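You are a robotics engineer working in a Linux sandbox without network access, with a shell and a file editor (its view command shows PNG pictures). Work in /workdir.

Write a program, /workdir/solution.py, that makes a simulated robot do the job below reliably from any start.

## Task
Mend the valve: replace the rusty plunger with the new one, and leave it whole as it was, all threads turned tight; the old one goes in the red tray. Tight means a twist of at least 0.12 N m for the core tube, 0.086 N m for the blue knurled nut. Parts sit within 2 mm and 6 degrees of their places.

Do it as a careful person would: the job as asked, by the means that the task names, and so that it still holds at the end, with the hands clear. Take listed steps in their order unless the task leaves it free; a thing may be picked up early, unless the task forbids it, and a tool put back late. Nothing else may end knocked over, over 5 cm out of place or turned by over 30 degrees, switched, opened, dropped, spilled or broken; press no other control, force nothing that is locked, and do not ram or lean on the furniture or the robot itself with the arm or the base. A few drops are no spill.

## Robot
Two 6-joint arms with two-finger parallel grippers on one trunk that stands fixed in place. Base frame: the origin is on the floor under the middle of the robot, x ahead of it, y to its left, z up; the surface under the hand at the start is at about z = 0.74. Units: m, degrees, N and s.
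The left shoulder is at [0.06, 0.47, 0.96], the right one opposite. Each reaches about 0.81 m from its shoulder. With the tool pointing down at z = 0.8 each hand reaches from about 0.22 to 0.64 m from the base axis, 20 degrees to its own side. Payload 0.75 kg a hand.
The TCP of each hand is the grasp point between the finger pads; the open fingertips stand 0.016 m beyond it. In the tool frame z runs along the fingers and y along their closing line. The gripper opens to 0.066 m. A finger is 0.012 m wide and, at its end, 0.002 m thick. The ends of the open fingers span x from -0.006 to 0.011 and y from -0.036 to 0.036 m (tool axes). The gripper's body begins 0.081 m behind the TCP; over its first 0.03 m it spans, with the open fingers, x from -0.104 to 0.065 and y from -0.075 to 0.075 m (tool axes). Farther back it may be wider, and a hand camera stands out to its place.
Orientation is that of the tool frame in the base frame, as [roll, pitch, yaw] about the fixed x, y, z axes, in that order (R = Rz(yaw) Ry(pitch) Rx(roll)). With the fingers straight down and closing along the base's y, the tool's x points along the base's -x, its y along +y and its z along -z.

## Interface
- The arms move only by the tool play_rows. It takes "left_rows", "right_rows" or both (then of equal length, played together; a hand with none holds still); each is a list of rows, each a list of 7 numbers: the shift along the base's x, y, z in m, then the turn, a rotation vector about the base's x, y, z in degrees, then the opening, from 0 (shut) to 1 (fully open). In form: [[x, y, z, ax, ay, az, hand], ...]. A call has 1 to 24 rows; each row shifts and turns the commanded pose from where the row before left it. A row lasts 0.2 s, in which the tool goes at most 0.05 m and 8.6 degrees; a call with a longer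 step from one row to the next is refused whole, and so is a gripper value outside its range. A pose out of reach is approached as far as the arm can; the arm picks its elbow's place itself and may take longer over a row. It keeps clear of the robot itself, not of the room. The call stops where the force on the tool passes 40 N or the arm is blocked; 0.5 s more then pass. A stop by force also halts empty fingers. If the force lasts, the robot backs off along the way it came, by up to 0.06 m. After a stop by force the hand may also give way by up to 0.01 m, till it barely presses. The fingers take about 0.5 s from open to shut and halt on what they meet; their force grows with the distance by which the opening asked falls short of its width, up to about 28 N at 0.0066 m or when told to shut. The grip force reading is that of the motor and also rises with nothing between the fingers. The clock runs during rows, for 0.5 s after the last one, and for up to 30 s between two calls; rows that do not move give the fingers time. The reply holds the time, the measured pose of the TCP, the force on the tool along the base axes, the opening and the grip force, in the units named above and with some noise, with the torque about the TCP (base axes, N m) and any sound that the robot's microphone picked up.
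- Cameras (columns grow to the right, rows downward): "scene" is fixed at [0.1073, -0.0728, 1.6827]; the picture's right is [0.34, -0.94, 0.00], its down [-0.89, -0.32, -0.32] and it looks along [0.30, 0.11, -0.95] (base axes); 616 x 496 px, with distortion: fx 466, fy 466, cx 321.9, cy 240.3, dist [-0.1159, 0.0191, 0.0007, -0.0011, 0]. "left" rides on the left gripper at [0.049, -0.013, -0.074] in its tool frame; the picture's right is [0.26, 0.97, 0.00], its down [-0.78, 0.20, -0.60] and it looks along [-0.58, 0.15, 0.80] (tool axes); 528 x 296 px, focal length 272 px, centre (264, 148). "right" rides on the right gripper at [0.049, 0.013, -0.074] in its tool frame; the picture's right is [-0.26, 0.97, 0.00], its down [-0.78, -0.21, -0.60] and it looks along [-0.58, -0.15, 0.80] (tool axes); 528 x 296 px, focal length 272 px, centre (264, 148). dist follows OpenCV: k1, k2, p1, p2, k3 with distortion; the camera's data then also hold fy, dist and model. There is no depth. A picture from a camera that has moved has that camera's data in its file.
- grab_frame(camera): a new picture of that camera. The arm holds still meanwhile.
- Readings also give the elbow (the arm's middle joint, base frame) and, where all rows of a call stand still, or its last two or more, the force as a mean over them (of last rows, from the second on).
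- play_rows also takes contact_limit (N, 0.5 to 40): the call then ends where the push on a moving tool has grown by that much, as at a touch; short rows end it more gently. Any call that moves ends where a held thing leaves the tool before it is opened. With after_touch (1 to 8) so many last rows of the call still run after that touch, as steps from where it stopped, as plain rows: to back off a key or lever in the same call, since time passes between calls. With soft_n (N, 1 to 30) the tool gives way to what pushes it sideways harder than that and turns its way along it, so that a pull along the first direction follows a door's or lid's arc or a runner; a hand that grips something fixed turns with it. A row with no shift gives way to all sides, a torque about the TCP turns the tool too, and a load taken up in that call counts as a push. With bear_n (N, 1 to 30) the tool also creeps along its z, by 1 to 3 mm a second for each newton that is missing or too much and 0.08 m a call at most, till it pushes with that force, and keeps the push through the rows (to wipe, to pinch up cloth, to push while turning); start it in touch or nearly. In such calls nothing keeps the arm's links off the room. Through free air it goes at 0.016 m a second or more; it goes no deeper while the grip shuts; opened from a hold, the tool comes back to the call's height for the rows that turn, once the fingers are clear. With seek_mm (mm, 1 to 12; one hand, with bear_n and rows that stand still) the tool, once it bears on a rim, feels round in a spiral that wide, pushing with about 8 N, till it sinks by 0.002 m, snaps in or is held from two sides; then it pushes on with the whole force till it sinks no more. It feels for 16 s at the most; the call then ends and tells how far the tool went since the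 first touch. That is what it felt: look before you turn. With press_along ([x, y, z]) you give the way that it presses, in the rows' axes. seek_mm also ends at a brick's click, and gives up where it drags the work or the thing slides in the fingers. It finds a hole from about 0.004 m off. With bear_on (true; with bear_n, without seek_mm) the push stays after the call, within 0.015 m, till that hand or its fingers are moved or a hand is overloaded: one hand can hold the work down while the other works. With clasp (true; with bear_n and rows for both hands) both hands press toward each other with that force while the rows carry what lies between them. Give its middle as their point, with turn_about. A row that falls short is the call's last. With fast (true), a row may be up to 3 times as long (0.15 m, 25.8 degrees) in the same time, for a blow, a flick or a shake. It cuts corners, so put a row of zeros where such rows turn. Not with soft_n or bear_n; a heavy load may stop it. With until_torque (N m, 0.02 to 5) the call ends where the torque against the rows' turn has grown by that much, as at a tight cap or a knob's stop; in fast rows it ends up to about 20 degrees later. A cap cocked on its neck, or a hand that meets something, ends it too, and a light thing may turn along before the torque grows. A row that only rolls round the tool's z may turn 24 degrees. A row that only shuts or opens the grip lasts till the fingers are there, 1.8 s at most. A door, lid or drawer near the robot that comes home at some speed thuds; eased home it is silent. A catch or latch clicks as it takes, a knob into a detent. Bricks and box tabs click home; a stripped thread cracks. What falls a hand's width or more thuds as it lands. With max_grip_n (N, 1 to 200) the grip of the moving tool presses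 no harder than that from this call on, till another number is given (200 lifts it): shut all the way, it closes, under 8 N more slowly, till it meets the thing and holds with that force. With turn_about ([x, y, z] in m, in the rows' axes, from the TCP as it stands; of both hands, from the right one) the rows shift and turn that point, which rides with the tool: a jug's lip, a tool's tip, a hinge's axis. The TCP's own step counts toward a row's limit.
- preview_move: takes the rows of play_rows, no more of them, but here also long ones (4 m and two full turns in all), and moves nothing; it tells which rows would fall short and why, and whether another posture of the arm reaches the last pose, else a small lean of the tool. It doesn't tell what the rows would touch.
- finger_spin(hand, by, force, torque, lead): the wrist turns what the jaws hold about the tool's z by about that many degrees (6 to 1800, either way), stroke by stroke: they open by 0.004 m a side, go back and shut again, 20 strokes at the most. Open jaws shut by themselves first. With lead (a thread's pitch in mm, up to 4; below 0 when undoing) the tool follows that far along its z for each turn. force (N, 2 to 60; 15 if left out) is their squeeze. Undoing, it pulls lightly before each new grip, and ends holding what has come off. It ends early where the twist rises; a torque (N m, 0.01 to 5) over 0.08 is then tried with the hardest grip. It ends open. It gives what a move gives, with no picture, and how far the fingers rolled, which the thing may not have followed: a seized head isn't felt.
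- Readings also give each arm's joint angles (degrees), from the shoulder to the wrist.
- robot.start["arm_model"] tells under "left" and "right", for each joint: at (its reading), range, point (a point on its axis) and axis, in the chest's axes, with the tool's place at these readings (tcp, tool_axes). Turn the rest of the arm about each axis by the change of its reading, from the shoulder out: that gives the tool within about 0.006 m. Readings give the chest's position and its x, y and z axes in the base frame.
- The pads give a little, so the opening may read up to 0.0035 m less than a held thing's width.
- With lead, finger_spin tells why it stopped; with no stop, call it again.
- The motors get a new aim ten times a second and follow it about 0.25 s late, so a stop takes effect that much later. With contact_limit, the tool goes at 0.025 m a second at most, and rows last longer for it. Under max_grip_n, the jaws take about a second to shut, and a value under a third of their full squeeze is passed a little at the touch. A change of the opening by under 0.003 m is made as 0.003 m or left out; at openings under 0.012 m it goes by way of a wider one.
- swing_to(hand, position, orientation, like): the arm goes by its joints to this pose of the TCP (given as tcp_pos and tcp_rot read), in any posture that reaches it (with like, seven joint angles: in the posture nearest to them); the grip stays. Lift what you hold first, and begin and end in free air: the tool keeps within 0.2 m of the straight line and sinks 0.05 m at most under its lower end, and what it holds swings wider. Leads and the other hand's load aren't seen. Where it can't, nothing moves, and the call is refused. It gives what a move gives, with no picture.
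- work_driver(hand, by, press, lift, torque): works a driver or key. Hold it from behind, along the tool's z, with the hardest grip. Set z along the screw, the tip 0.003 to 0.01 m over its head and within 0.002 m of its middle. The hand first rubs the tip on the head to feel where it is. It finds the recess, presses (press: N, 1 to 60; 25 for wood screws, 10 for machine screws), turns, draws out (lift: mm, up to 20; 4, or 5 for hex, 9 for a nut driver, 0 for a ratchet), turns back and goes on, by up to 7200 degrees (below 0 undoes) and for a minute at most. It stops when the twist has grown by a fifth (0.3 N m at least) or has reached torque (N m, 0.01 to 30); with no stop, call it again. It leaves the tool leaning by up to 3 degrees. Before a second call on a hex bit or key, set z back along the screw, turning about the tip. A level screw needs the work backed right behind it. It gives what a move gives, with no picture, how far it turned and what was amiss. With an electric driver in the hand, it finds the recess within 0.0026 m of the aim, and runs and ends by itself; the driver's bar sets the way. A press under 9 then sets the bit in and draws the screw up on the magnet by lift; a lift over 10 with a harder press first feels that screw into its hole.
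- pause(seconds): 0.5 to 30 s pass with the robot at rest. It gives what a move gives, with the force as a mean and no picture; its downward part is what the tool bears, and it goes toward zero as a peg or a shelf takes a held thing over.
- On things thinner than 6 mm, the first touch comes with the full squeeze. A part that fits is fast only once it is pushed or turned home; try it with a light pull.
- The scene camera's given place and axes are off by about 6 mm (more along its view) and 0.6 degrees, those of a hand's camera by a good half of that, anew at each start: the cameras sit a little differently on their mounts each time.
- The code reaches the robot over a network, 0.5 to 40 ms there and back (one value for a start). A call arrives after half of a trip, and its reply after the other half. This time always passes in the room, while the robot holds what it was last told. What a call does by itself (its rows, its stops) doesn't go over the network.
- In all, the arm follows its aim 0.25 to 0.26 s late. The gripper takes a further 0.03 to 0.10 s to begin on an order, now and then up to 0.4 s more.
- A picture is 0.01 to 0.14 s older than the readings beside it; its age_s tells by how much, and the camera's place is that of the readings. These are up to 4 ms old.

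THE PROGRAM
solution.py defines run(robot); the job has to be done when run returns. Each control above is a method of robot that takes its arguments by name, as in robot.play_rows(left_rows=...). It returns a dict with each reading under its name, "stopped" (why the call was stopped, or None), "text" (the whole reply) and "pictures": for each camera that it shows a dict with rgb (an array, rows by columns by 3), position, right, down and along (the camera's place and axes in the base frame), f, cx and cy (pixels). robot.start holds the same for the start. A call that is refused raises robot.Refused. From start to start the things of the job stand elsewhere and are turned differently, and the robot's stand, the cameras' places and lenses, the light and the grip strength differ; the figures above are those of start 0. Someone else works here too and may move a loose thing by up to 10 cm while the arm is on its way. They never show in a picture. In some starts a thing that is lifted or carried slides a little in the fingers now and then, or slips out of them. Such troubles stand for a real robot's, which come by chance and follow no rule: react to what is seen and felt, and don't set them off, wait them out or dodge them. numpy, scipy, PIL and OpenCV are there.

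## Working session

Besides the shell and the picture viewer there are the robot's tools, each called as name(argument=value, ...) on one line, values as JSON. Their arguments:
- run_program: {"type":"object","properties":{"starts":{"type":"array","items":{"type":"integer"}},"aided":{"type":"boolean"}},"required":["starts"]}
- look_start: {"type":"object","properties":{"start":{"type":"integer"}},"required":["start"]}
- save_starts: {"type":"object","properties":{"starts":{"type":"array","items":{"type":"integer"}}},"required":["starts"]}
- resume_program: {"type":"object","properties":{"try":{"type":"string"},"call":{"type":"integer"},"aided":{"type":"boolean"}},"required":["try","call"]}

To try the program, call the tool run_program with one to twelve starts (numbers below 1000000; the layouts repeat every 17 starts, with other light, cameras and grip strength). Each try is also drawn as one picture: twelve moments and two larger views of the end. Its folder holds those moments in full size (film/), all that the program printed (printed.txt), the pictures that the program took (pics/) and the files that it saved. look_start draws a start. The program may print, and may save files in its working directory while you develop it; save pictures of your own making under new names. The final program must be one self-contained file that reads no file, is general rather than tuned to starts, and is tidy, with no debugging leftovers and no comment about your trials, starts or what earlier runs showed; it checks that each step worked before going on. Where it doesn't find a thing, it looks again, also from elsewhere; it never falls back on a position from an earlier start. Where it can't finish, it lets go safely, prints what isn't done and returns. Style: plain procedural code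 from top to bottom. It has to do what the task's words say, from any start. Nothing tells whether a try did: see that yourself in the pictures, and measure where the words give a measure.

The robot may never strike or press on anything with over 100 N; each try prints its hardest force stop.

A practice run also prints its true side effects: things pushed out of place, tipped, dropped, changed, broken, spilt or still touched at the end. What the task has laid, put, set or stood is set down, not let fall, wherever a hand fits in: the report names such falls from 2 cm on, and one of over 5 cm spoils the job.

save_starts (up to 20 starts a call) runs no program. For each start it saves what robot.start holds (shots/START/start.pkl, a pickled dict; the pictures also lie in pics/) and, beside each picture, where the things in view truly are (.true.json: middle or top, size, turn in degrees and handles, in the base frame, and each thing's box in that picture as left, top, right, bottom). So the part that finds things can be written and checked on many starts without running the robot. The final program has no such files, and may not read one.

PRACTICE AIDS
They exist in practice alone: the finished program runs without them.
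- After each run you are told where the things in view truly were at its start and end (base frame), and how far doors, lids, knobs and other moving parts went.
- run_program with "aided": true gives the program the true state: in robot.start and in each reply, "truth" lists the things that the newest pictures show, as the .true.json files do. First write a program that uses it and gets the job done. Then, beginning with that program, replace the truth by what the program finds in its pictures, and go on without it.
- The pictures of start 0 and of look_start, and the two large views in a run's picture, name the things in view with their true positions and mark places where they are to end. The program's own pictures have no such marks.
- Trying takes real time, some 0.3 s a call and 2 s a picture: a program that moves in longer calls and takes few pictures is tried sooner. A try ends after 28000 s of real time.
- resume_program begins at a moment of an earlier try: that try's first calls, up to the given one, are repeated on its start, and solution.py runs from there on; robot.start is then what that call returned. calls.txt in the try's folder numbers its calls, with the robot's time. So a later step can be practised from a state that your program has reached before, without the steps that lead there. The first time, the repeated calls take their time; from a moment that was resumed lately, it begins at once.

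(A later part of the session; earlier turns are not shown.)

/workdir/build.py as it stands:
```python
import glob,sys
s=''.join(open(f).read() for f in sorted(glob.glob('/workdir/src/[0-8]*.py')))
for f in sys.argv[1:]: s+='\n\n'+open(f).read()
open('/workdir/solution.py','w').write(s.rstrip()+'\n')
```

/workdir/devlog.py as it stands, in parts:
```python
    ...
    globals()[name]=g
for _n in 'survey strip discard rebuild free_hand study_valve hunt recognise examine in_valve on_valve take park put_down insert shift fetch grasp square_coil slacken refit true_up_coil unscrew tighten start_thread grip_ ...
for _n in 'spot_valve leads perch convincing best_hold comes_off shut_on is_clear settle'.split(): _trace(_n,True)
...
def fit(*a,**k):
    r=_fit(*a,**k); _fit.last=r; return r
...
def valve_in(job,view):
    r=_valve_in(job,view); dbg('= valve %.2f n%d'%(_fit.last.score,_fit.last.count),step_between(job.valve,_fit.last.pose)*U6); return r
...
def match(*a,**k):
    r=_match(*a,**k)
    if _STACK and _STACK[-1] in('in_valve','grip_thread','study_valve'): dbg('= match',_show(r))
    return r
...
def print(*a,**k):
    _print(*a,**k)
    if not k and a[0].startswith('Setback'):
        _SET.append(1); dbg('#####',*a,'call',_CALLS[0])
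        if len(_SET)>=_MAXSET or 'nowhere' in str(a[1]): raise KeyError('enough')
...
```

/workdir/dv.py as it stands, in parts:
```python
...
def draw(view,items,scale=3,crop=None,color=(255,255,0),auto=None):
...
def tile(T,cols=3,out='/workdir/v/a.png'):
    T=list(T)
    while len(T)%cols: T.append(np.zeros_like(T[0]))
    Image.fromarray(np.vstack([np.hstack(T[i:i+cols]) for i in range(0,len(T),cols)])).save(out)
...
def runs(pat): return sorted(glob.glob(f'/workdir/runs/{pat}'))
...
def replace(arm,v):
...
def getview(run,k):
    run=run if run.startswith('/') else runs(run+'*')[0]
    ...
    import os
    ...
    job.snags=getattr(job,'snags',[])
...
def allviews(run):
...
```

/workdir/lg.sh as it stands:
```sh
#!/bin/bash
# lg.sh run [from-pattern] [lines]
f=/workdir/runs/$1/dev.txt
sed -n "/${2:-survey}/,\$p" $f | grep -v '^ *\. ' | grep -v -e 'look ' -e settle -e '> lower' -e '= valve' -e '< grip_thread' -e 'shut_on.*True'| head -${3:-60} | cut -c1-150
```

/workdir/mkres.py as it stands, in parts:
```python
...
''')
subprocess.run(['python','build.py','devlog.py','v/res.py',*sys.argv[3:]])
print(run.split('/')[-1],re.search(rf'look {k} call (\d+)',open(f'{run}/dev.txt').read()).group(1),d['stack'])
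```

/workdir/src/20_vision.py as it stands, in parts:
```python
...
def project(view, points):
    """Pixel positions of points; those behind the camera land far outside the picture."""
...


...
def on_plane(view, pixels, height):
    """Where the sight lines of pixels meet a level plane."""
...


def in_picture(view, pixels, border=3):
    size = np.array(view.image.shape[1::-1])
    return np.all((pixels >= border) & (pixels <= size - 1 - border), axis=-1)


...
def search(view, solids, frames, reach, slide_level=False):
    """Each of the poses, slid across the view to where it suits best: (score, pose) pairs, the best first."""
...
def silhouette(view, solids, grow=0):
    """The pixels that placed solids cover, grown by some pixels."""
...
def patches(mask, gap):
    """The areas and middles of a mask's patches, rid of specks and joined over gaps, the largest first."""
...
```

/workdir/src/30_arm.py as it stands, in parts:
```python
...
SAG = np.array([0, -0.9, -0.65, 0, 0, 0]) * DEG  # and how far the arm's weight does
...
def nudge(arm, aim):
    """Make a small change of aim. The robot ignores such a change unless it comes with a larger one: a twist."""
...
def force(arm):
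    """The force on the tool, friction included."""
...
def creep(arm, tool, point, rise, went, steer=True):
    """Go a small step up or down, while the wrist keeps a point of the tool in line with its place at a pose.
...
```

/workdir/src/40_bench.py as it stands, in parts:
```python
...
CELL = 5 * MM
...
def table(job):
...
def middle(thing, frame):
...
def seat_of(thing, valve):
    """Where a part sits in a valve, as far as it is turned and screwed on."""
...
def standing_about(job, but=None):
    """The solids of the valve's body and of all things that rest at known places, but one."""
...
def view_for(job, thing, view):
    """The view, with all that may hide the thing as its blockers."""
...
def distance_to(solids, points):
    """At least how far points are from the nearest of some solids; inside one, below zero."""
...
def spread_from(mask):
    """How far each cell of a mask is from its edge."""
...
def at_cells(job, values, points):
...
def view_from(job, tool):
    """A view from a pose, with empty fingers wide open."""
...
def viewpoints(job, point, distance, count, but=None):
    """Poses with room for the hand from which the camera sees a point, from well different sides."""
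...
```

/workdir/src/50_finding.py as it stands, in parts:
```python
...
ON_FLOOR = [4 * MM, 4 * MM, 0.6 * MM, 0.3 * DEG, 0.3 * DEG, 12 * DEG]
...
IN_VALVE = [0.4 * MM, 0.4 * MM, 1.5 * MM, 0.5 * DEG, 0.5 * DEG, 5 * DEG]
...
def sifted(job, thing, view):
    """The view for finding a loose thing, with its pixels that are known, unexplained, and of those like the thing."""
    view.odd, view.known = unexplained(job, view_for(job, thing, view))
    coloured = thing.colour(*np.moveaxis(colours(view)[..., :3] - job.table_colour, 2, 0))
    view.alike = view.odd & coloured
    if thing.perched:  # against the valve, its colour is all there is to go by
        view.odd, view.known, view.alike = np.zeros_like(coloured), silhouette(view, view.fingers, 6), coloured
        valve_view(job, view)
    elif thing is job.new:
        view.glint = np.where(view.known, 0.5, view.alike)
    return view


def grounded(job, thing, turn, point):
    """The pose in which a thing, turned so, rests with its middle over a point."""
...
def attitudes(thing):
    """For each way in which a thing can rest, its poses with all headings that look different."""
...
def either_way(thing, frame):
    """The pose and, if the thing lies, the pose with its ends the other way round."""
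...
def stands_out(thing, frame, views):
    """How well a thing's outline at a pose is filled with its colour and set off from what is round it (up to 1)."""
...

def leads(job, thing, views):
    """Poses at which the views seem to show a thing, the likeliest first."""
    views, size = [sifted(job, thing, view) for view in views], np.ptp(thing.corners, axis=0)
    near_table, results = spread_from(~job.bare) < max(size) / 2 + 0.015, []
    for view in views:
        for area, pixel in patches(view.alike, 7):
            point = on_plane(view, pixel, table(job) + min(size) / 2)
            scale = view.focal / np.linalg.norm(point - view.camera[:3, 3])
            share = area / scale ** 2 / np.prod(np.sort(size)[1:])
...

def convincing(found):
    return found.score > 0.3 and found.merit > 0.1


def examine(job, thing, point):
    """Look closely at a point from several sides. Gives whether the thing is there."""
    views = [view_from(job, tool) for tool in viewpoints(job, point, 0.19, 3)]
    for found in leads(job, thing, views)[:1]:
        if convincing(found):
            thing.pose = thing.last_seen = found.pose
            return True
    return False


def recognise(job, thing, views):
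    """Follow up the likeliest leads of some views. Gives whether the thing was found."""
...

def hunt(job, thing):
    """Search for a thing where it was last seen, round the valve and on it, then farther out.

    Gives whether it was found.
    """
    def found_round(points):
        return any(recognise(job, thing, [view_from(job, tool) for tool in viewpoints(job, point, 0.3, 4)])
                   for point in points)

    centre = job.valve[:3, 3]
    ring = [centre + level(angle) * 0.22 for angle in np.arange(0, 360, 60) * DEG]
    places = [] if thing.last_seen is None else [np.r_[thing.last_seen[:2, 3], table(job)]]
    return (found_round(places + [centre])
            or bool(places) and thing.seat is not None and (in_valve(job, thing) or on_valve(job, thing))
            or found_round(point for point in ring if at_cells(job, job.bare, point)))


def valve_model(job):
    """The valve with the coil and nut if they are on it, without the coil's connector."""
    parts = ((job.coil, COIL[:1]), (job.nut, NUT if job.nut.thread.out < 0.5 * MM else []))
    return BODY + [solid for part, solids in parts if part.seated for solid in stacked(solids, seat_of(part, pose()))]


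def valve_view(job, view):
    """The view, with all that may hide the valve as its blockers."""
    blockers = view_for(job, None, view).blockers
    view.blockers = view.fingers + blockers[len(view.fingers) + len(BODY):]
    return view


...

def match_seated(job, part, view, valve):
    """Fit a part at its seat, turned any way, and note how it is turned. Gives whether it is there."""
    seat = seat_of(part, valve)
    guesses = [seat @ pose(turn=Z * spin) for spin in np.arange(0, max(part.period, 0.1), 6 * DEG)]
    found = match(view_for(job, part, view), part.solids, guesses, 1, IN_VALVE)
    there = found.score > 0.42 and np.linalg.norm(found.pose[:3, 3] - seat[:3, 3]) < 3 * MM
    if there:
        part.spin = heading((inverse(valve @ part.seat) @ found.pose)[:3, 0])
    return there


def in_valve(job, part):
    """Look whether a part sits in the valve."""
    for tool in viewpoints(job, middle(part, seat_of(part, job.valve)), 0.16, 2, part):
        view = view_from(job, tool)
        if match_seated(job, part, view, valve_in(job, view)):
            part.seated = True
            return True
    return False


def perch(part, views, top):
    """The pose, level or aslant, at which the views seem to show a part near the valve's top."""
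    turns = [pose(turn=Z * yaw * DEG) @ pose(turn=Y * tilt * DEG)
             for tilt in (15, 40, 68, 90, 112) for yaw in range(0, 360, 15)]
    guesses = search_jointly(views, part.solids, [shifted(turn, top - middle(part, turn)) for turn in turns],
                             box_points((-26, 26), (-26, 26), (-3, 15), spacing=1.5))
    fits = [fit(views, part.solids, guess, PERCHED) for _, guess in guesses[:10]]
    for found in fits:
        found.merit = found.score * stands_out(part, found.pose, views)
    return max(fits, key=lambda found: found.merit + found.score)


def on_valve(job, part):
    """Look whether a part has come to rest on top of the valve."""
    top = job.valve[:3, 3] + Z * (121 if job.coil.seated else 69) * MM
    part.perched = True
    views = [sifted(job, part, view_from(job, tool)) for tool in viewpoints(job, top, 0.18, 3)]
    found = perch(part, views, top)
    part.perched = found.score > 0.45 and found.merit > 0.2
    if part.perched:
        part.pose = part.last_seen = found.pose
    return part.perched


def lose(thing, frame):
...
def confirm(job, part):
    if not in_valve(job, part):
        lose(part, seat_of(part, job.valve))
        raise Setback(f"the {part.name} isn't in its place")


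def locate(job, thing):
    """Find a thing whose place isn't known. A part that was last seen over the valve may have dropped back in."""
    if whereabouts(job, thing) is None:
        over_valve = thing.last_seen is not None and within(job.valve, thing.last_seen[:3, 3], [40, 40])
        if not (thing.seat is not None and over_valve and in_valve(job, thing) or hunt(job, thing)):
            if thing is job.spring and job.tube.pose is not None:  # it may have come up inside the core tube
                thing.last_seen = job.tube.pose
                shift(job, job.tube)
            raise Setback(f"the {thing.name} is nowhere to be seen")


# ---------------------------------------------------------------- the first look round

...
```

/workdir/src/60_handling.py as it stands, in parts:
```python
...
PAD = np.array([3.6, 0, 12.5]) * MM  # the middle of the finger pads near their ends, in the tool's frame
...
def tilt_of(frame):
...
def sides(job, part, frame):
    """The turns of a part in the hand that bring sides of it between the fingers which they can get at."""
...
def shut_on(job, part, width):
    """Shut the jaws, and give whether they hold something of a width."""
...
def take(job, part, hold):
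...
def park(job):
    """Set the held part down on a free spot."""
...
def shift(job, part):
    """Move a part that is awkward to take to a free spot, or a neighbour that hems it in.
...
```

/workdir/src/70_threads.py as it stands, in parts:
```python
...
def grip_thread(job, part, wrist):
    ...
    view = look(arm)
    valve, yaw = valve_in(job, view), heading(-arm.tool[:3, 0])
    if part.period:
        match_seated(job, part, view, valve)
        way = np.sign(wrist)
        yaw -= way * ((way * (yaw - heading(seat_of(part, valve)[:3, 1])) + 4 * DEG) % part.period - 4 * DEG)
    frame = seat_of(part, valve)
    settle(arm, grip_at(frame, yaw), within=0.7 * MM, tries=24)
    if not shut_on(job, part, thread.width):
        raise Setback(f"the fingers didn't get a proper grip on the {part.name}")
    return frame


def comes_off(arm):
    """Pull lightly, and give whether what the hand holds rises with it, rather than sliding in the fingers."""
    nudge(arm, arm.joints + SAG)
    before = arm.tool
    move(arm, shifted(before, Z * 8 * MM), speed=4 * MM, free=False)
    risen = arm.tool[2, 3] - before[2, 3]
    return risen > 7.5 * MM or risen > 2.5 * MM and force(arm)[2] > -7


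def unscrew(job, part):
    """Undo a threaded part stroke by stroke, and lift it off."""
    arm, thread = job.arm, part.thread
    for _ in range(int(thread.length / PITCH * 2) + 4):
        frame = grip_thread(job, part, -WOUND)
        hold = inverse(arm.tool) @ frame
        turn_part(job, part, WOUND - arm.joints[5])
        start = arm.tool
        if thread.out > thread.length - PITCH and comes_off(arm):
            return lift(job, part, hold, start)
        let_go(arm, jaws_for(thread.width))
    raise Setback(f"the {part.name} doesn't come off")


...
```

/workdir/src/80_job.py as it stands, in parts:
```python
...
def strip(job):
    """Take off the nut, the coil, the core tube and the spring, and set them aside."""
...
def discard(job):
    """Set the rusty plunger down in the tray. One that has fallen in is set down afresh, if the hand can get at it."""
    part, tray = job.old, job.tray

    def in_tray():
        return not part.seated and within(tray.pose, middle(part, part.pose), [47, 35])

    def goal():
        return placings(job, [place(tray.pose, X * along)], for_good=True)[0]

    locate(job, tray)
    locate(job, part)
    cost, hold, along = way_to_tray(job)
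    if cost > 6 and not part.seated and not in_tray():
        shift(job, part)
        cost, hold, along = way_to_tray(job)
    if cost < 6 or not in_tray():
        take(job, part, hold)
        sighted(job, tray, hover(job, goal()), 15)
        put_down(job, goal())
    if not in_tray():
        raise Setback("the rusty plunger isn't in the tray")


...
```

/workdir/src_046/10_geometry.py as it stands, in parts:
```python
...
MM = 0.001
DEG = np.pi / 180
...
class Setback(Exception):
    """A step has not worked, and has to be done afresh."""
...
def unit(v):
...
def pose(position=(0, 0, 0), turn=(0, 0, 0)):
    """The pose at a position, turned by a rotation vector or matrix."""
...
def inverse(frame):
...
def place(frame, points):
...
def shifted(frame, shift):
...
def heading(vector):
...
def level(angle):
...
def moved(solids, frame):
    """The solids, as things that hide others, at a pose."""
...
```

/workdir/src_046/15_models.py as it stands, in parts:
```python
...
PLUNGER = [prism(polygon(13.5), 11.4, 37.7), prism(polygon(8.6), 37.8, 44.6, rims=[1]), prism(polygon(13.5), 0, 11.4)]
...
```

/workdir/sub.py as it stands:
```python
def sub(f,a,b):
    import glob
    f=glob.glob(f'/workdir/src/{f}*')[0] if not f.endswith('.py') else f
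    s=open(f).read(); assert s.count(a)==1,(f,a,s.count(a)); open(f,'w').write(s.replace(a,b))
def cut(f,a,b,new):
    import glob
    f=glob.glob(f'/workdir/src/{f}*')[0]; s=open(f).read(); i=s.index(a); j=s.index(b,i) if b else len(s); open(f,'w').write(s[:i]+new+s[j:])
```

```bash
cd /workdir && cat > t65.py <<'EOF'
from t57 import *
T=[]; n=0
for k,job,v in allviews('049_start89'):
    if v.stack[-1]=='on_valve' and job.new.perched: last=k
    if v.stack[-1]=='grasp' and job.new.perched:
        part=job.new; print(k,v.truth['new plunger'],middle(part,part.pose),job.valve[:3,3])
        if n==0:
            p0=part.pose
            for j in (last-2,last-1,last):
                jj,w=getview('049_start89',j); T.append(draw(w,[(part.solids,p0)],scale=3,auto=(300,300)))
        n+=1; v=sifted(job,part,v)
        for reach in (15,3):
            f=match(v,part.solids,[p0],reach,ON_FLOOR); print(reach,f.score,stands_out(part,f.pose,[v]),(f.pose-p0)[:3,3]*1e3)
        T.append(draw(v,[(part.solids,p0)],scale=3,auto=(300,300)))
        if n==2: break
tile(T,5)
EOF
python t65.py
```

```text
71 {'name': 'new plunger', 'centre': [0.42, 0.196, 0.808], 'size': [0.014, 0.014, 0.046], 'yaw': -28.0, 'tilt': 70, 'foot_top_z': [0.793, 0.823]} [0.42 0.19 0.81] [0.43 0.2  0.74]
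15 0.3259170024698707 0.626220886551465 [-3.86  6.91 -0.04]
3 0.7106567494600569 0.944978838014621 [-0.82  0.53 -0.11]
72 {'name': 'new plunger', 'centre': [0.42, 0.196, 0.808], 'size': [0.014, 0.014, 0.046], 'yaw': -28.0, 'tilt': 70, 'foot_top_z': [0.793, 0.823]} [0.42 0.2  0.81] [0.43 0.2  0.74]
15 0.6923165033772846 0.919911829537105 [-0.08 -0.05 -0.03]
3 0.6923165033772846 0.919911829537105 [-0.08 -0.05 -0.03]
```

View /workdir/v/a.png

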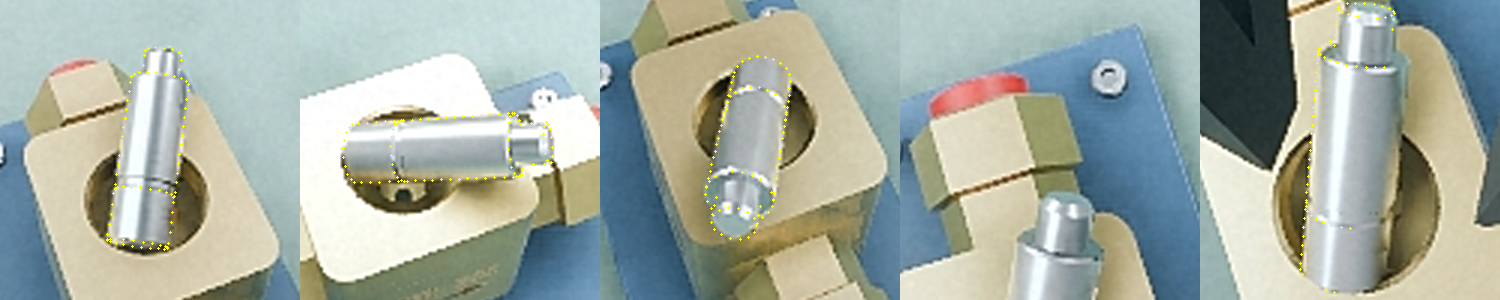

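```bash
cd /workdir && cp -r src src_049 && python - <<'EOF'
from sub import *
cut('70','def comes_off(arm):','def unscrew(','''def comes_off(arm):
    """Pull, a little harder with each step, till what the hand holds rises with it or holds it back. Gives which."""
    nudge(arm, arm.joints + SAG)
    start, went = arm.tool, np.zeros(6)
    for _ in range(10):
        went = creep(arm, start, PAD, 2.5 * MM, went)
        risen = arm.tool[2, 3] - start[2, 3]
        if risen > 6 * MM or force(arm)[2] < -10:
            break
    return risen > 2.5 * MM and force(arm)[2] >= -10


''')
sub('70','''    if not shut_on(job, part, thread.width):
''','''    if not shut_on(job, part, thread.width):
        if arm.opening < thread.width - 6 * MM:
            lose(part, frame)
''')
sub('50','''        view.odd, view.known, view.alike = np.zeros_like(coloured), silhouette(view, view.fingers, 6), coloured
        valve_view(job, view)
''','''        rusty = moved(PLUNGER, seat_of(job.old, job.valve)) if job.old.seated else []
        view.odd, view.known, view.alike = np.zeros_like(coloured), silhouette(view, view.fingers + rusty, 6), coloured
        valve_view(job, view, thing)
''')
sub('50','''def valve_view(job, view):
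    """The view, with all that may hide the valve as its blockers."""
    blockers = view_for(job, None, view).blockers
''','''def valve_view(job, view, but=None):
    """The view, with all that may hide the valve as its blockers, but one thing."""
    blockers = view_for(job, but, view).blockers
''')
cut('50','def leads(job','def convincing(','''def colour_spots(job, thing, view):
    """Where patches of a thing's colour and about its size lie, also ones that run into the clutter beyond the table."""
    size, points = np.sort(np.ptp(thing.corners, axis=0)), []
    pixels = np.moveaxis(np.indices(view.alike.shape)[::-1], 0, 2)
    over_table = at_cells(job, spread_from(job.bare), on_plane(view, pixels, table(job))) > 2 * CELL
    for area, pixel in patches(view.alike, 7) + patches(view.alike & over_table, 7):
        point = on_plane(view, pixel, table(job) + size[0] / 2)
        scale = pixel_scale(view, point)
        if (0.08 < area / scale ** 2 / size[1] / size[2] < 2.2 and scale > 600 and on_bench(job, thing, point)
                and all(np.linalg.norm(point - other) > size[2] / 4 for other in points)):
            points.append(point)
    return points


def on_bench(job, thing, point):
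    """Whether a thing with its middle at a point would be on the bare table, or at its edge."""
    return at_cells(job, spread_from(~job.bare), point) < np.ptp(thing.corners, axis=0).max() / 2 + 0.015


def rest_near(job, thing, views, view, turns, point):
    """The best fit to the views of a thing that rests near a point, in one of some turns, as one view suggests."""
    reach = int((np.ptp(thing.corners, axis=0).max() / 3 + 0.01) * pixel_scale(view, point))
    frame = match(view, thing.solids, [grounded(job, thing, turn, point) for turn in turns], reach, ON_FLOOR).pose
    centre = middle(thing, frame)
    height = middle(thing, grounded(job, thing, frame, centre))[2]
    frame = shifted(frame, on_plane(view, project(view, centre), height) - centre)
    found = max((fit(views, thing.solids, guess, ON_FLOOR, 3) for guess in either_way(thing, frame)),
                key=lambda found: found.score)
    found.merit = found.score * stands_out(thing, found.pose, views)
    if thing is job.nut and found.pose[2, 2] < -0.9:  # only a faint ring tells its underside from its top
        found.merit *= 1.15
    return found


def leads(job, thing, views, hints=()):
    """Poses at which the views seem to show a thing, the likeliest first. Hints are points to be tried in any case."""
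    views, distinct = [sifted(job, thing, view) for view in views], []
    fits = [rest_near(job, thing, views, view, turns, point) for view in views
            for point in [*colour_spots(job, thing, view), *hints] for turns in attitudes(thing)]
    for found in sorted(fits, key=lambda found: -found.merit):
        centre = middle(thing, found.pose)
        if (on_bench(job, thing, centre) and distance_to(standing_about(job, thing), centre) > 3 * MM
                and all(np.linalg.norm(centre - middle(thing, other.pose)) > 0.03 for other in distinct)):
            distinct.append(found)
    return distinct


def seen_at(job, thing, view, frame, reach):
    """The pose of a thing if the view shows it within some pixels of where it is expected, else None."""
    view = sifted(job, thing, view)
    fits = [match(view, thing.solids, [frame], pixels, ON_FLOOR) for pixels in (2, reach)]
    for found in fits:
        found.merit = found.score * stands_out(thing, found.pose, [view])
    found = max(fits, key=lambda found: found.merit)
    return found.pose if convincing(found) else None


''')
sub('20','''def in_picture(''','''def pixel_scale(view, point):
    """Pixels for each metre at a point."""
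    return view.focal / np.linalg.norm(point - view.camera[:3, 3])


def in_picture(''')
sub('50',"for found in leads(job, thing, views)[:1]:\n        if convincing(found):","for found in leads(job, thing, views, [point])[:1]:\n        if convincing(found):")
cut('50','def hunt(job','def valve_model(','''def hunt(job, thing):
    """Search for a thing where it was last seen, round the valve and on it, then farther out.

    Gives whether it was found.
    """
    def found_round(points):
        return any(recognise(job, thing, [view_from(job, tool) for tool in viewpoints(job, point, 0.3, 4)])
                   for point in points)

    centre, handled = job.valve[:3, 3], thing.seat is not None and thing.last_seen is not None
    last = centre if thing.last_seen is None else np.r_[thing.last_seen[:2, 3], table(job)]
    ring = [centre + level(angle) * 0.22 for angle in np.arange(0, 360, 60) * DEG]
    return (found_round([last, centre] if np.linalg.norm(last - centre) > 0.02 else [centre])
            or handled and (in_valve(job, thing, 0.5) or on_valve(job, thing))
            or thing is job.spring and under_tube(job)
            or found_round(point for point in ring if at_cells(job, job.bare, point)))


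def under_tube(job):
    """Move the core tube, in which the spring may have come along, and look whether the spring is left behind."""
    frame = job.tube.pose
    if frame is not None:
        shift(job, job.tube)
    return frame is not None and examine(job, job.spring, frame[:3, 3] + Z * 8 * MM)


''')
cut('50','def match_seated(','def perch(','''def match_seated(job, part, view, valve):
    """Fit a part at its seat, turned any way, and note how it is turned. Gives the fit's score."""
    seat = seat_of(part, valve)
    guesses = [seat @ pose(turn=Z * spin) for spin in np.arange(0, max(part.period, 0.1), 6 * DEG)]
    found = match(view_for(job, part, view), part.solids, guesses, 1, IN_VALVE)
    score = found.score * (np.linalg.norm(found.pose[:3, 3] - seat[:3, 3]) < 3 * MM)
    if score > 0.42:
        part.spin = heading((inverse(valve @ part.seat) @ found.pose)[:3, 0])
    return score


def in_valve(job, part, least):
    """Look whether a part sits in the valve. Short of a plain yes, it takes the least mean score from three sides."""
    scores = []
    for tool in viewpoints(job, middle(part, seat_of(part, job.valve)), 0.16, 3, part):
        view = view_from(job, tool)
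        scores.append(match_seated(job, part, view, valve_in(job, view)))
        if scores[-1] > 0.62:
            break
    part.seated = bool(scores) and (scores[-1] > 0.62 or np.mean(scores) > least)
    return part.seated


''')
sub('50','(-3, 15), spacing=1.5','(-4, 22), spacing=1.5')
sub('50','if not in_valve(job, part):','if not in_valve(job, part, 0.4):')
cut('50','        if not (thing.seat is not None and over_valve','# ---------------------------------------------------------------- the first','''        if not (thing.seat is not None and over_valve and in_valve(job, thing, 0.5) or hunt(job, thing)):
            raise Setback(f"the {thing.name} is nowhere to be seen")


''')
sub('60','''    take(job, part, hold)
    park(job)
    if not examine''','''    if cost > 20:
        lose(part, None)
        raise Setback(f"the hand can't get at the {part.name}")
    take(job, part, hold)
    park(job)
    if not examine''')
sub('devlog.py',"a[0].startswith('Setback')","str(a[0]).startswith('Setback')")
sub('devlog.py',"in_valve on_valve take","in_valve on_valve under_tube take")
EOF
cat > t67.py <<'EOF'
from t57 import *
import time
def show(f): return '%.2f m%.2f %s t%.0f'%(f.score,f.merit,(middle(part,f.pose)*1e3).round(),tilt_of(f.pose))
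for ks,h in (((39,40,41,42),()),((46,47,48,49),()),((50,51,52),[np.array([.518,.437,.753])]),((50,51,52),())):
    V=[getview('049_start87',k) for k in ks]; job=V[0][0]; part=job.tube; t=time.time()
    print(ks,[show(f) for f in leads(job,part,[v for _,v in V],h)[:3]],'%.1fs'%(time.time()-t))
for ks in ((49,50,51),(73,74,75)):
    V=[getview('049_start95',k) for k in ks]; job=V[0][0]; part=job.spring; print(V[0][1].stack,V[2][1].stack)
    print(show(perch(part,[sifted(job,part,v) for _,v in V],job.valve[:3,3]+Z*.069)))
job,v=getview('049_start89',71); print(seen_at(job,job.new,v,job.new.pose,15)-job.new.pose)
EOF
python t67.py
```

```text
(39, 40, 41, 42) ['0.72 m0.29 [519. 436. 753.] t104', '0.34 m0.16 [508. 410. 773.] t0', '0.29 m0.08 [605. 105. 773.] t0'] 3.2s
(46, 47, 48, 49) ['0.66 m0.33 [518. 437. 753.] t104', '0.24 m0.07 [579. 233. 753.] t104'] 1.7s
(50, 51, 52) ['0.61 m0.35 [522. 433. 754.] t104', '0.24 m0.03 [550. 415. 773.] t0', '0.13 m0.01 [375. 525. 753.] t104'] 5.0s
(50, 51, 52) ['0.61 m0.35 [522. 433. 754.] t104', '0.13 m0.01 [375. 525. 753.] t104', '0.20 m-0.00 [549. 428. 773.] t0'] 3.2s
['strip', 'hunt', 'in_valve'] ['strip', 'hunt', 'on_valve']
0.47 m0.00 [420. 148. 806.] t67
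['rebuild', 'refit', 'hunt', 'in_valve'] ['rebuild', 'refit', 'hunt', 'on_valve']
0.49 m0.00 [423. 153. 807.] t68
[[-0. -0. -0. -0.]
 [ 0. -0.  0.  0.]
 [ 0.  0.  0. -0.]
 [ 0.  0.  0.  0.]]
```

```bash
cd /workdir && cat > t68.py <<'EOF'
from t57 import *
import re,sys,time
for run in runs(sys.argv[1]):
    L=open(run+'/dev.txt').read().split('\n'); name=None; out=[]; allk=[]; first=True
    for l in L:
        m=re.search(r'> examine (.*) call',l)
        if m: name=m.group(1); ks=[]
        m=re.search(r'look (\d+) call',l)
        if m:
            allk.append(int(m.group(1)))
            if name: ks.append(int(m.group(1)))
        if name and '= leads' in l:
            if ks:
                V=[getview(run,k) for k in ks]; job=V[0][0]; part=next(t for t in job.things if t.name==name); v=V[0][1]
                f=leads(job,part,[v for _,v in V],[place(v.camera,unit(np.array([0,-.13,1]))*.19)])[:1]
                m=re.search(r'-> fit (\S+) m(\S+) n\d+ <\[(.*?)\]',l)
                old=m and float(m.group(1))>.3 and float(m.group(2))>.1; new=bool(f) and convincing(f[0])
                d=np.linalg.norm(f[0].pose[:3,3]*1e3-np.array(m.group(3).split(),float)) if old and new else -1
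                if bool(old)!=new or d>2: out.append(f'{name}{ks} old {old and m.group(0)} new {f and (round(f[0].score,2),round(f[0].merit,2),f[0].pose[:3,3]*1e3,tilt_of(f[0].pose))} d{d:.1f}')
                else: out.append('ok')
            name=None
    print(run.split('/')[-1],*out,flush=True)
EOF
(timeout 570 python t68.py '04[89]_start[89]*' > v/o1.txt 2>&1 &  timeout 570 python t68.py '04[68]_start[567]*' > v/o2.txt 2>&1; wait); cut -c1-420 v/o1.txt v/o2.txt
```

```text
048_start80 ok ok
048_start82 ok
048_start84 ok ok
049_start85 ok ok ok ok ok
049_start86 ok ok ok
049_start87 ok ok ok core tube[50, 51, 52] old False new (np.float64(0.61), np.float64(0.35), array([512.16, 402.42, 762.07]), np.float64(103.65989617120267)) d-1.0 ok core tube[68, 69, 70] old False new (np.float64(0.62), np.float64(0.36), array([511.92, 402.41, 761.91]), np.float64(103.62908113733086)) d-1.0 ok core tube[76, 77, 78] old False new (np.float64(0.3), np.float64(0.14), array([ 590.14, -181.49,  761.05]
049_start88 ok ok ok ok
049_start89 ok ok ok ok ok ok ok
049_start90 ok ok ok ok ok ok ok
049_start91 ok ok ok ok ok
049_start94 ok
049_start95 ok
049_start97 ok ok ok ok ok ok
049_start98 ok ok
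046_start51 ok ok ok ok ok ok new plunger[135, 136, 137] old None new (np.float64(0.34), np.float64(0.11), array([618.6 , -30.82, 745.76]), np.float64(90.09957868600988)) d-1.0 ok ok ok ok ok ok ok ok ok ok ok ok ok new plunger[330, 331, 332] old None new (np.float64(0.34), np.float64(0.11), array([620.89, -38.97, 746.65]), np.float64(89.96490874430782)) d-1.0 ok new plunger[391, 392, 393] old None new (np.float64(0.
046_start52 ok ok ok ok ok ok ok ok ok ok ok ok ok
046_start53 ok ok ok ok ok ok ok ok ok ok ok ok ok ok ok ok ok ok ok ok ok ok ok ok ok
046_start54 ok ok ok ok ok ok ok ok
046_start55 ok ok ok ok
```

```bash
cd /workdir && cat > t69.py <<'EOF'
import re,glob,collections,numpy as np
S=collections.defaultdict(list); G=collections.defaultdict(list)
for f in sorted(glob.glob('runs/04[5689]*/dev.txt')+glob.glob('runs/03[67]*/dev.txt')):
    L=open(f).read().split('\n'); name=None; ex=False; last=None
    for l in L:
        m=re.search(r'> (examine|grasp|put_down) ([a-z ]*)',l)
        if m:
            ex=m.group(1)=='examine'
            if m.group(2).strip(): name=m.group(2).replace(' call','').strip()
        m=re.search(r'= convincing fit (\S+) m(\S+) n(\d+) <\[(.*?)\].*True',l)
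        if m: (S if ex else G)[name].append((float(m.group(2)),float(m.group(1)),int(m.group(3)),f.split('/')[1].replace('_start',':'),' '.join(m.group(4).split()[:2])))
        if '< examine' in l: ex=False
for k in S: print(k,len(S[k]),sorted(S[k])[:7])
print()
for k in G: print(k,len(G[k]),sorted(G[k])[:4])
EOF
python t69.py
```

```text
new plunger 121 [(0.11, 0.32, 73, '046:51', '625.6 12.8'), (0.15, 0.36, 108, '046:51', '612.8 -89.9'), (0.16, 0.31, 94, '046:51', '635.1 64.8'), (0.19, 0.49, 219, '048:80', '289.1 243.2'), (0.21, 0.47, 221, '046:64', '368.2 20.8'), (0.22, 0.48, 219, '048:71', '320.5 203.4'), (0.23, 0.51, 221, '045:37', '322. 202.8')]
core tube 23 [(0.14, 0.3, 56, '049:87', '590.1 -181.5'), (0.35, 0.45, 397, '046:61', '467.7 246.1'), (0.36, 0.45, 387, '046:61', '467.3 247.5'), (0.36, 0.45, 389, '046:61', '467.7 246.7'), (0.36, 0.46, 398, '046:61', '468.1 246.6'), (0.37, 0.46, 383, '046:61', '465. 246.'), (0.37, 0.46, 395, '046:61', '468. 246.7')]
nut 13 [(0.58, 0.62, 189, '037:29', '475.4 453.5'), (0.59, 0.65, 188, '037:29', '467.7 342.'), (0.62, 0.65, 184, '037:29', '430.8 387.8'), (0.69, 0.72, 181, '045:37', '462. 389.8'), (0.72, 0.74, 277, '049:91', '367.2 167.2'), (0.74, 0.66, 257, '046:61', '329.9 218.7'), (0.75, 0.79, 278, '049:101', '362.3 22.9')]
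spring 73 [(0.16, 0.67, 119, '049:86', '563.9 133.5'), (0.29, 0.54, 95, '046:61', '402.7 247.'), (0.29, 0.7, 119, '046:58', '295.2 228.6'), (0.3, 0.69, 87, '045:38', '356.6 372.5'), (0.3, 0.7, 119, '046:58', '521.2 175.7'), (0.31, 0.64, 119, '046:61', '388.7 228.6'), (0.31, 0.71, 119, '045:38', '501.9 340.2')]
coil 24 [(0.18, 0.68, 301, '046:52', '573.8 393.7'), (0.23, 0.33, 40, '046:53', '152.6 177.1'), (0.25, 0.34, 40, '046:53', '153. 175.4'), (0.26, 0.33, 35, '046:53', '152.5 158.2'), (0.26, 0.34, 35, '046:53', '149. 452.4'), (0.3, 0.65, 444, '046:52', '295.2 336.8'), (0.37, 0.66, 543, '046:52', '311.7 269.1')]
rusty plunger 7 [(0.44, 0.6, 194, '046:58', '421.9 -58.'), (0.47, 0.75, 198, '049:88', '449.9 85.9'), (0.5, 0.75, 199, '049:87', '450.5 57.4'), (0.52, 0.71, 217, '046:56', '426. 164.2'), (0.53, 0.69, 216, '049:97', '467.7 153.9'), (0.59, 0.82, 219, '049:89', '496.8 34.4'), (0.64, 0.81, 220, '048:77', '278.9 -5.4')]

None 24 [(0.23, 0.51, 112, '036:0', '296.7 -94.3'), (0.26, 0.55, 109, '036:2', '322. -48.1'), (0.27, 0.61, 109, '036:6', '324. -77.8'), (0.28, 0.66, 108, '036:11', '469.5 91.2')]
coil 257 [(0.13, 0.7, 182, '046:52', '573.9 393.9'), (0.17, 0.8, 111, '046:52', '574.1 394.2'), (0.28, 0.59, 184, '046:52', '311.7 269.'), (0.31, 0.49, 200, '046:52', '305.9 288.3')]
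spring 348 [(0.11, 0.44, 66, '046:61', '390.2 225.1'), (0.14, 0.67, 37, '049:86', '580. 136.1'), (0.17, 0.71, 37, '049:89', '349.9 363.7'), (0.18, 0.42, 22, '049:89', '362.4 240.4')]
rusty plunger 142 [(0.33, 0.49, 152, '045:38', '518.5 14.'), (0.34, 0.48, 106, '046:56', '503.5 84.8'), (0.35, 0.52, 100, '048:82', '395.7 -118.6'), (0.35, 0.58, 97, '045:67', '511.5 117.6')]
new plunger 332 [(0.1, 0.32, 62, '046:51', '633.3 52.6'), (0.13, 0.34, 87, '037:11', '476.4 85.1'), (0.13, 0.37, 103, '037:16', '294.6 26.4'), (0.14, 0.32, 83, '048:80', '289.4 243.2')]
core tube 161 [(0.29, 0.52, 155, '046:61', '467.3 247.4'), (0.36, 0.53, 117, '046:62', '268.2 127.'), (0.38, 0.51, 161, '046:61', '467.6 247.2'), (0.38, 0.52, 159, '046:61', '467.5 246.8')]
nut 147 [(0.56, 0.62, 77, '049:91', '367.1 167.2'), (0.57, 0.62, 48, '037:29', '474.4 453.2'), (0.58, 0.59, 93, '045:45', '388.8 192.5'), (0.58, 0.6, 93, '045:36', '378.5 333.6')]
```

```bash
cd /workdir && sed -i "s/\.\*True'/.*False'/; s/sorted(S\[k\])\[:7\]/sorted(S[k])[-3:]/; s/sorted(G\[k\])\[:4\]/sorted(G[k])[-6:]/" t69.py && python t69.py; ./lg.sh 049_start97 '> refit new plunger' 14 | cut -c1-130
```

```text
new plunger 9 [(0.12, 0.25, 94, '046:51', '628.7 -31.8'), (0.12, 0.26, 96, '046:51', '617.3 -87.3'), (0.19, 0.24, 21, '046:51', '190.9 259.8')]
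coil 18 [(0.06, 0.4, 416, '046:53', '480.4 -201.7'), (0.06, 0.42, 415, '046:53', '480.5 -201.9'), (0.08, 0.21, 45, '046:53', '164.1 420.6')]
rusty plunger 1 [(0.06, 0.27, 209, '046:55', '274.1 -246.')]
core tube 9 [(0.08, 0.23, 44, '049:87', '311.5 479.5'), (0.1, 0.23, 56, '049:87', '592.5 -180.5'), (0.16, 0.27, 25, '049:87', '643.7 -198.2')]

spring 13 [(0.0, 0.34, 40, '049:95', '406.7 139.'), (0.01, 0.19, 34, '049:95', '413.6 143.7'), (0.03, 0.18, 34, '049:95', '416.1 146.6'), (0.04, 0.23, 29, '049:95', '401.1 145.4'), (0.05, 0.27, 29, '049:95', '401.2 145.6'), (0.05, 0.44, 60, '046:61', '404. 241.1')]
core tube 5 [(0.0, 0.0, 0, '049:87', '596.7 -183.1'), (0.0, 0.01, 157, '046:52', '274.1 75.9'), (0.0, 0.03, 183, '036:13', '308.2 284.5'), (0.0, 0.06, 183, '045:35', '305.7 289.8'), (-0.0, 0.07, 174, '037:26', '485.9 121.6')]
new plunger 21 [(0.18, 0.32, 62, '036:16', '286.3 281.'), (0.2, 0.3, 66, '037:50', '274.8 -13.8'), (0.2, 0.31, 66, '037:50', '275.3 -14.4'), (0.21, 0.32, 86, '036:16', '287. 284.9'), (0.23, 0.32, 74, '037:50', '276.5 -15.5'), (0.24, 0.33, 74, '037:50', '276.2 -15.')]
nut 2 [(0.0, 0.01, 97, '037:29', '429.4 387.1'), (0.0, 0.02, 99, '045:37', '391. 343.')]
coil 7 [(-0.02, 0.12, 150, '046:53', '157.9 166.'), (-0.02, 0.13, 155, '046:53', '154.9 148.5'), (0.0, 0.0, 0, '046:53', '139.2 455.6'), (0.0, 0.01, 194, '046:62', '274.2 -20.6'), (-0.0, 0.05, 168, '048:71', '278.4 121.4'), (0.08, 0.17, 135, '049:91', '425.3 231.')]
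  > refit new plunger call 517
    > fetch new plunger 0 call 517
      > shift new plunger call 517
        = best_hold new plunger -> (0.9078, <[-19.    0.   31.4] z[ 77   0 -64] y0>)
        > take new plunger <[-19.    0.   31.4] z[ 77   0 -64] y0> call 517
          > grasp new plunger <[-19.    0.   31.4] z[ 77   0 -64] y0> call 517
            = convincing fit 0.53 m0.39 n68 <[384.3 291.6 745.2] z[-100   -2    0] y2> -> True
            = convincing fit 0.15 m-0.00 n116 <[381.4 294.  745. ] z[-100   -4    0] y5> -> False
          ! grasp the new plunger is not where it was
        ! take the new plunger is not where it was
      ! shift the new plunger is not where it was
    ! fetch the new plunger is not where it was
  ! refit the new plunger is not where it was
! rebuild the new plunger is not where it was
```

```bash
cd /workdir && python - <<'EOF'
from sub import *
sub('50','''    return found.pose if convincing(found) else None
''','''    return found.pose if convincing(found, 0.26) else None
''')
sub('50','''def convincing(found):
    return found.score > 0.3 and found.merit > 0.1
''','''def convincing(found, least):
    return found.score > least and found.merit > least / 3
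''')
sub('50',"        if convincing(found):","        if convincing(found, 0.39):")
sub('50',"found.score > 0.45 and found.merit > 0.2","convincing(found, 0.45)")
EOF
sed -i 's/^_P=.*/_P={"nut":.4,"coil":.3,"core tube":.4,"spring":.5,"rusty plunger":.5,"new plunger":.6}; _NDROP=2; _SPAN=0.4/' drops.py; python build.py devlog.py drops.py
```

```text
(no output)
```

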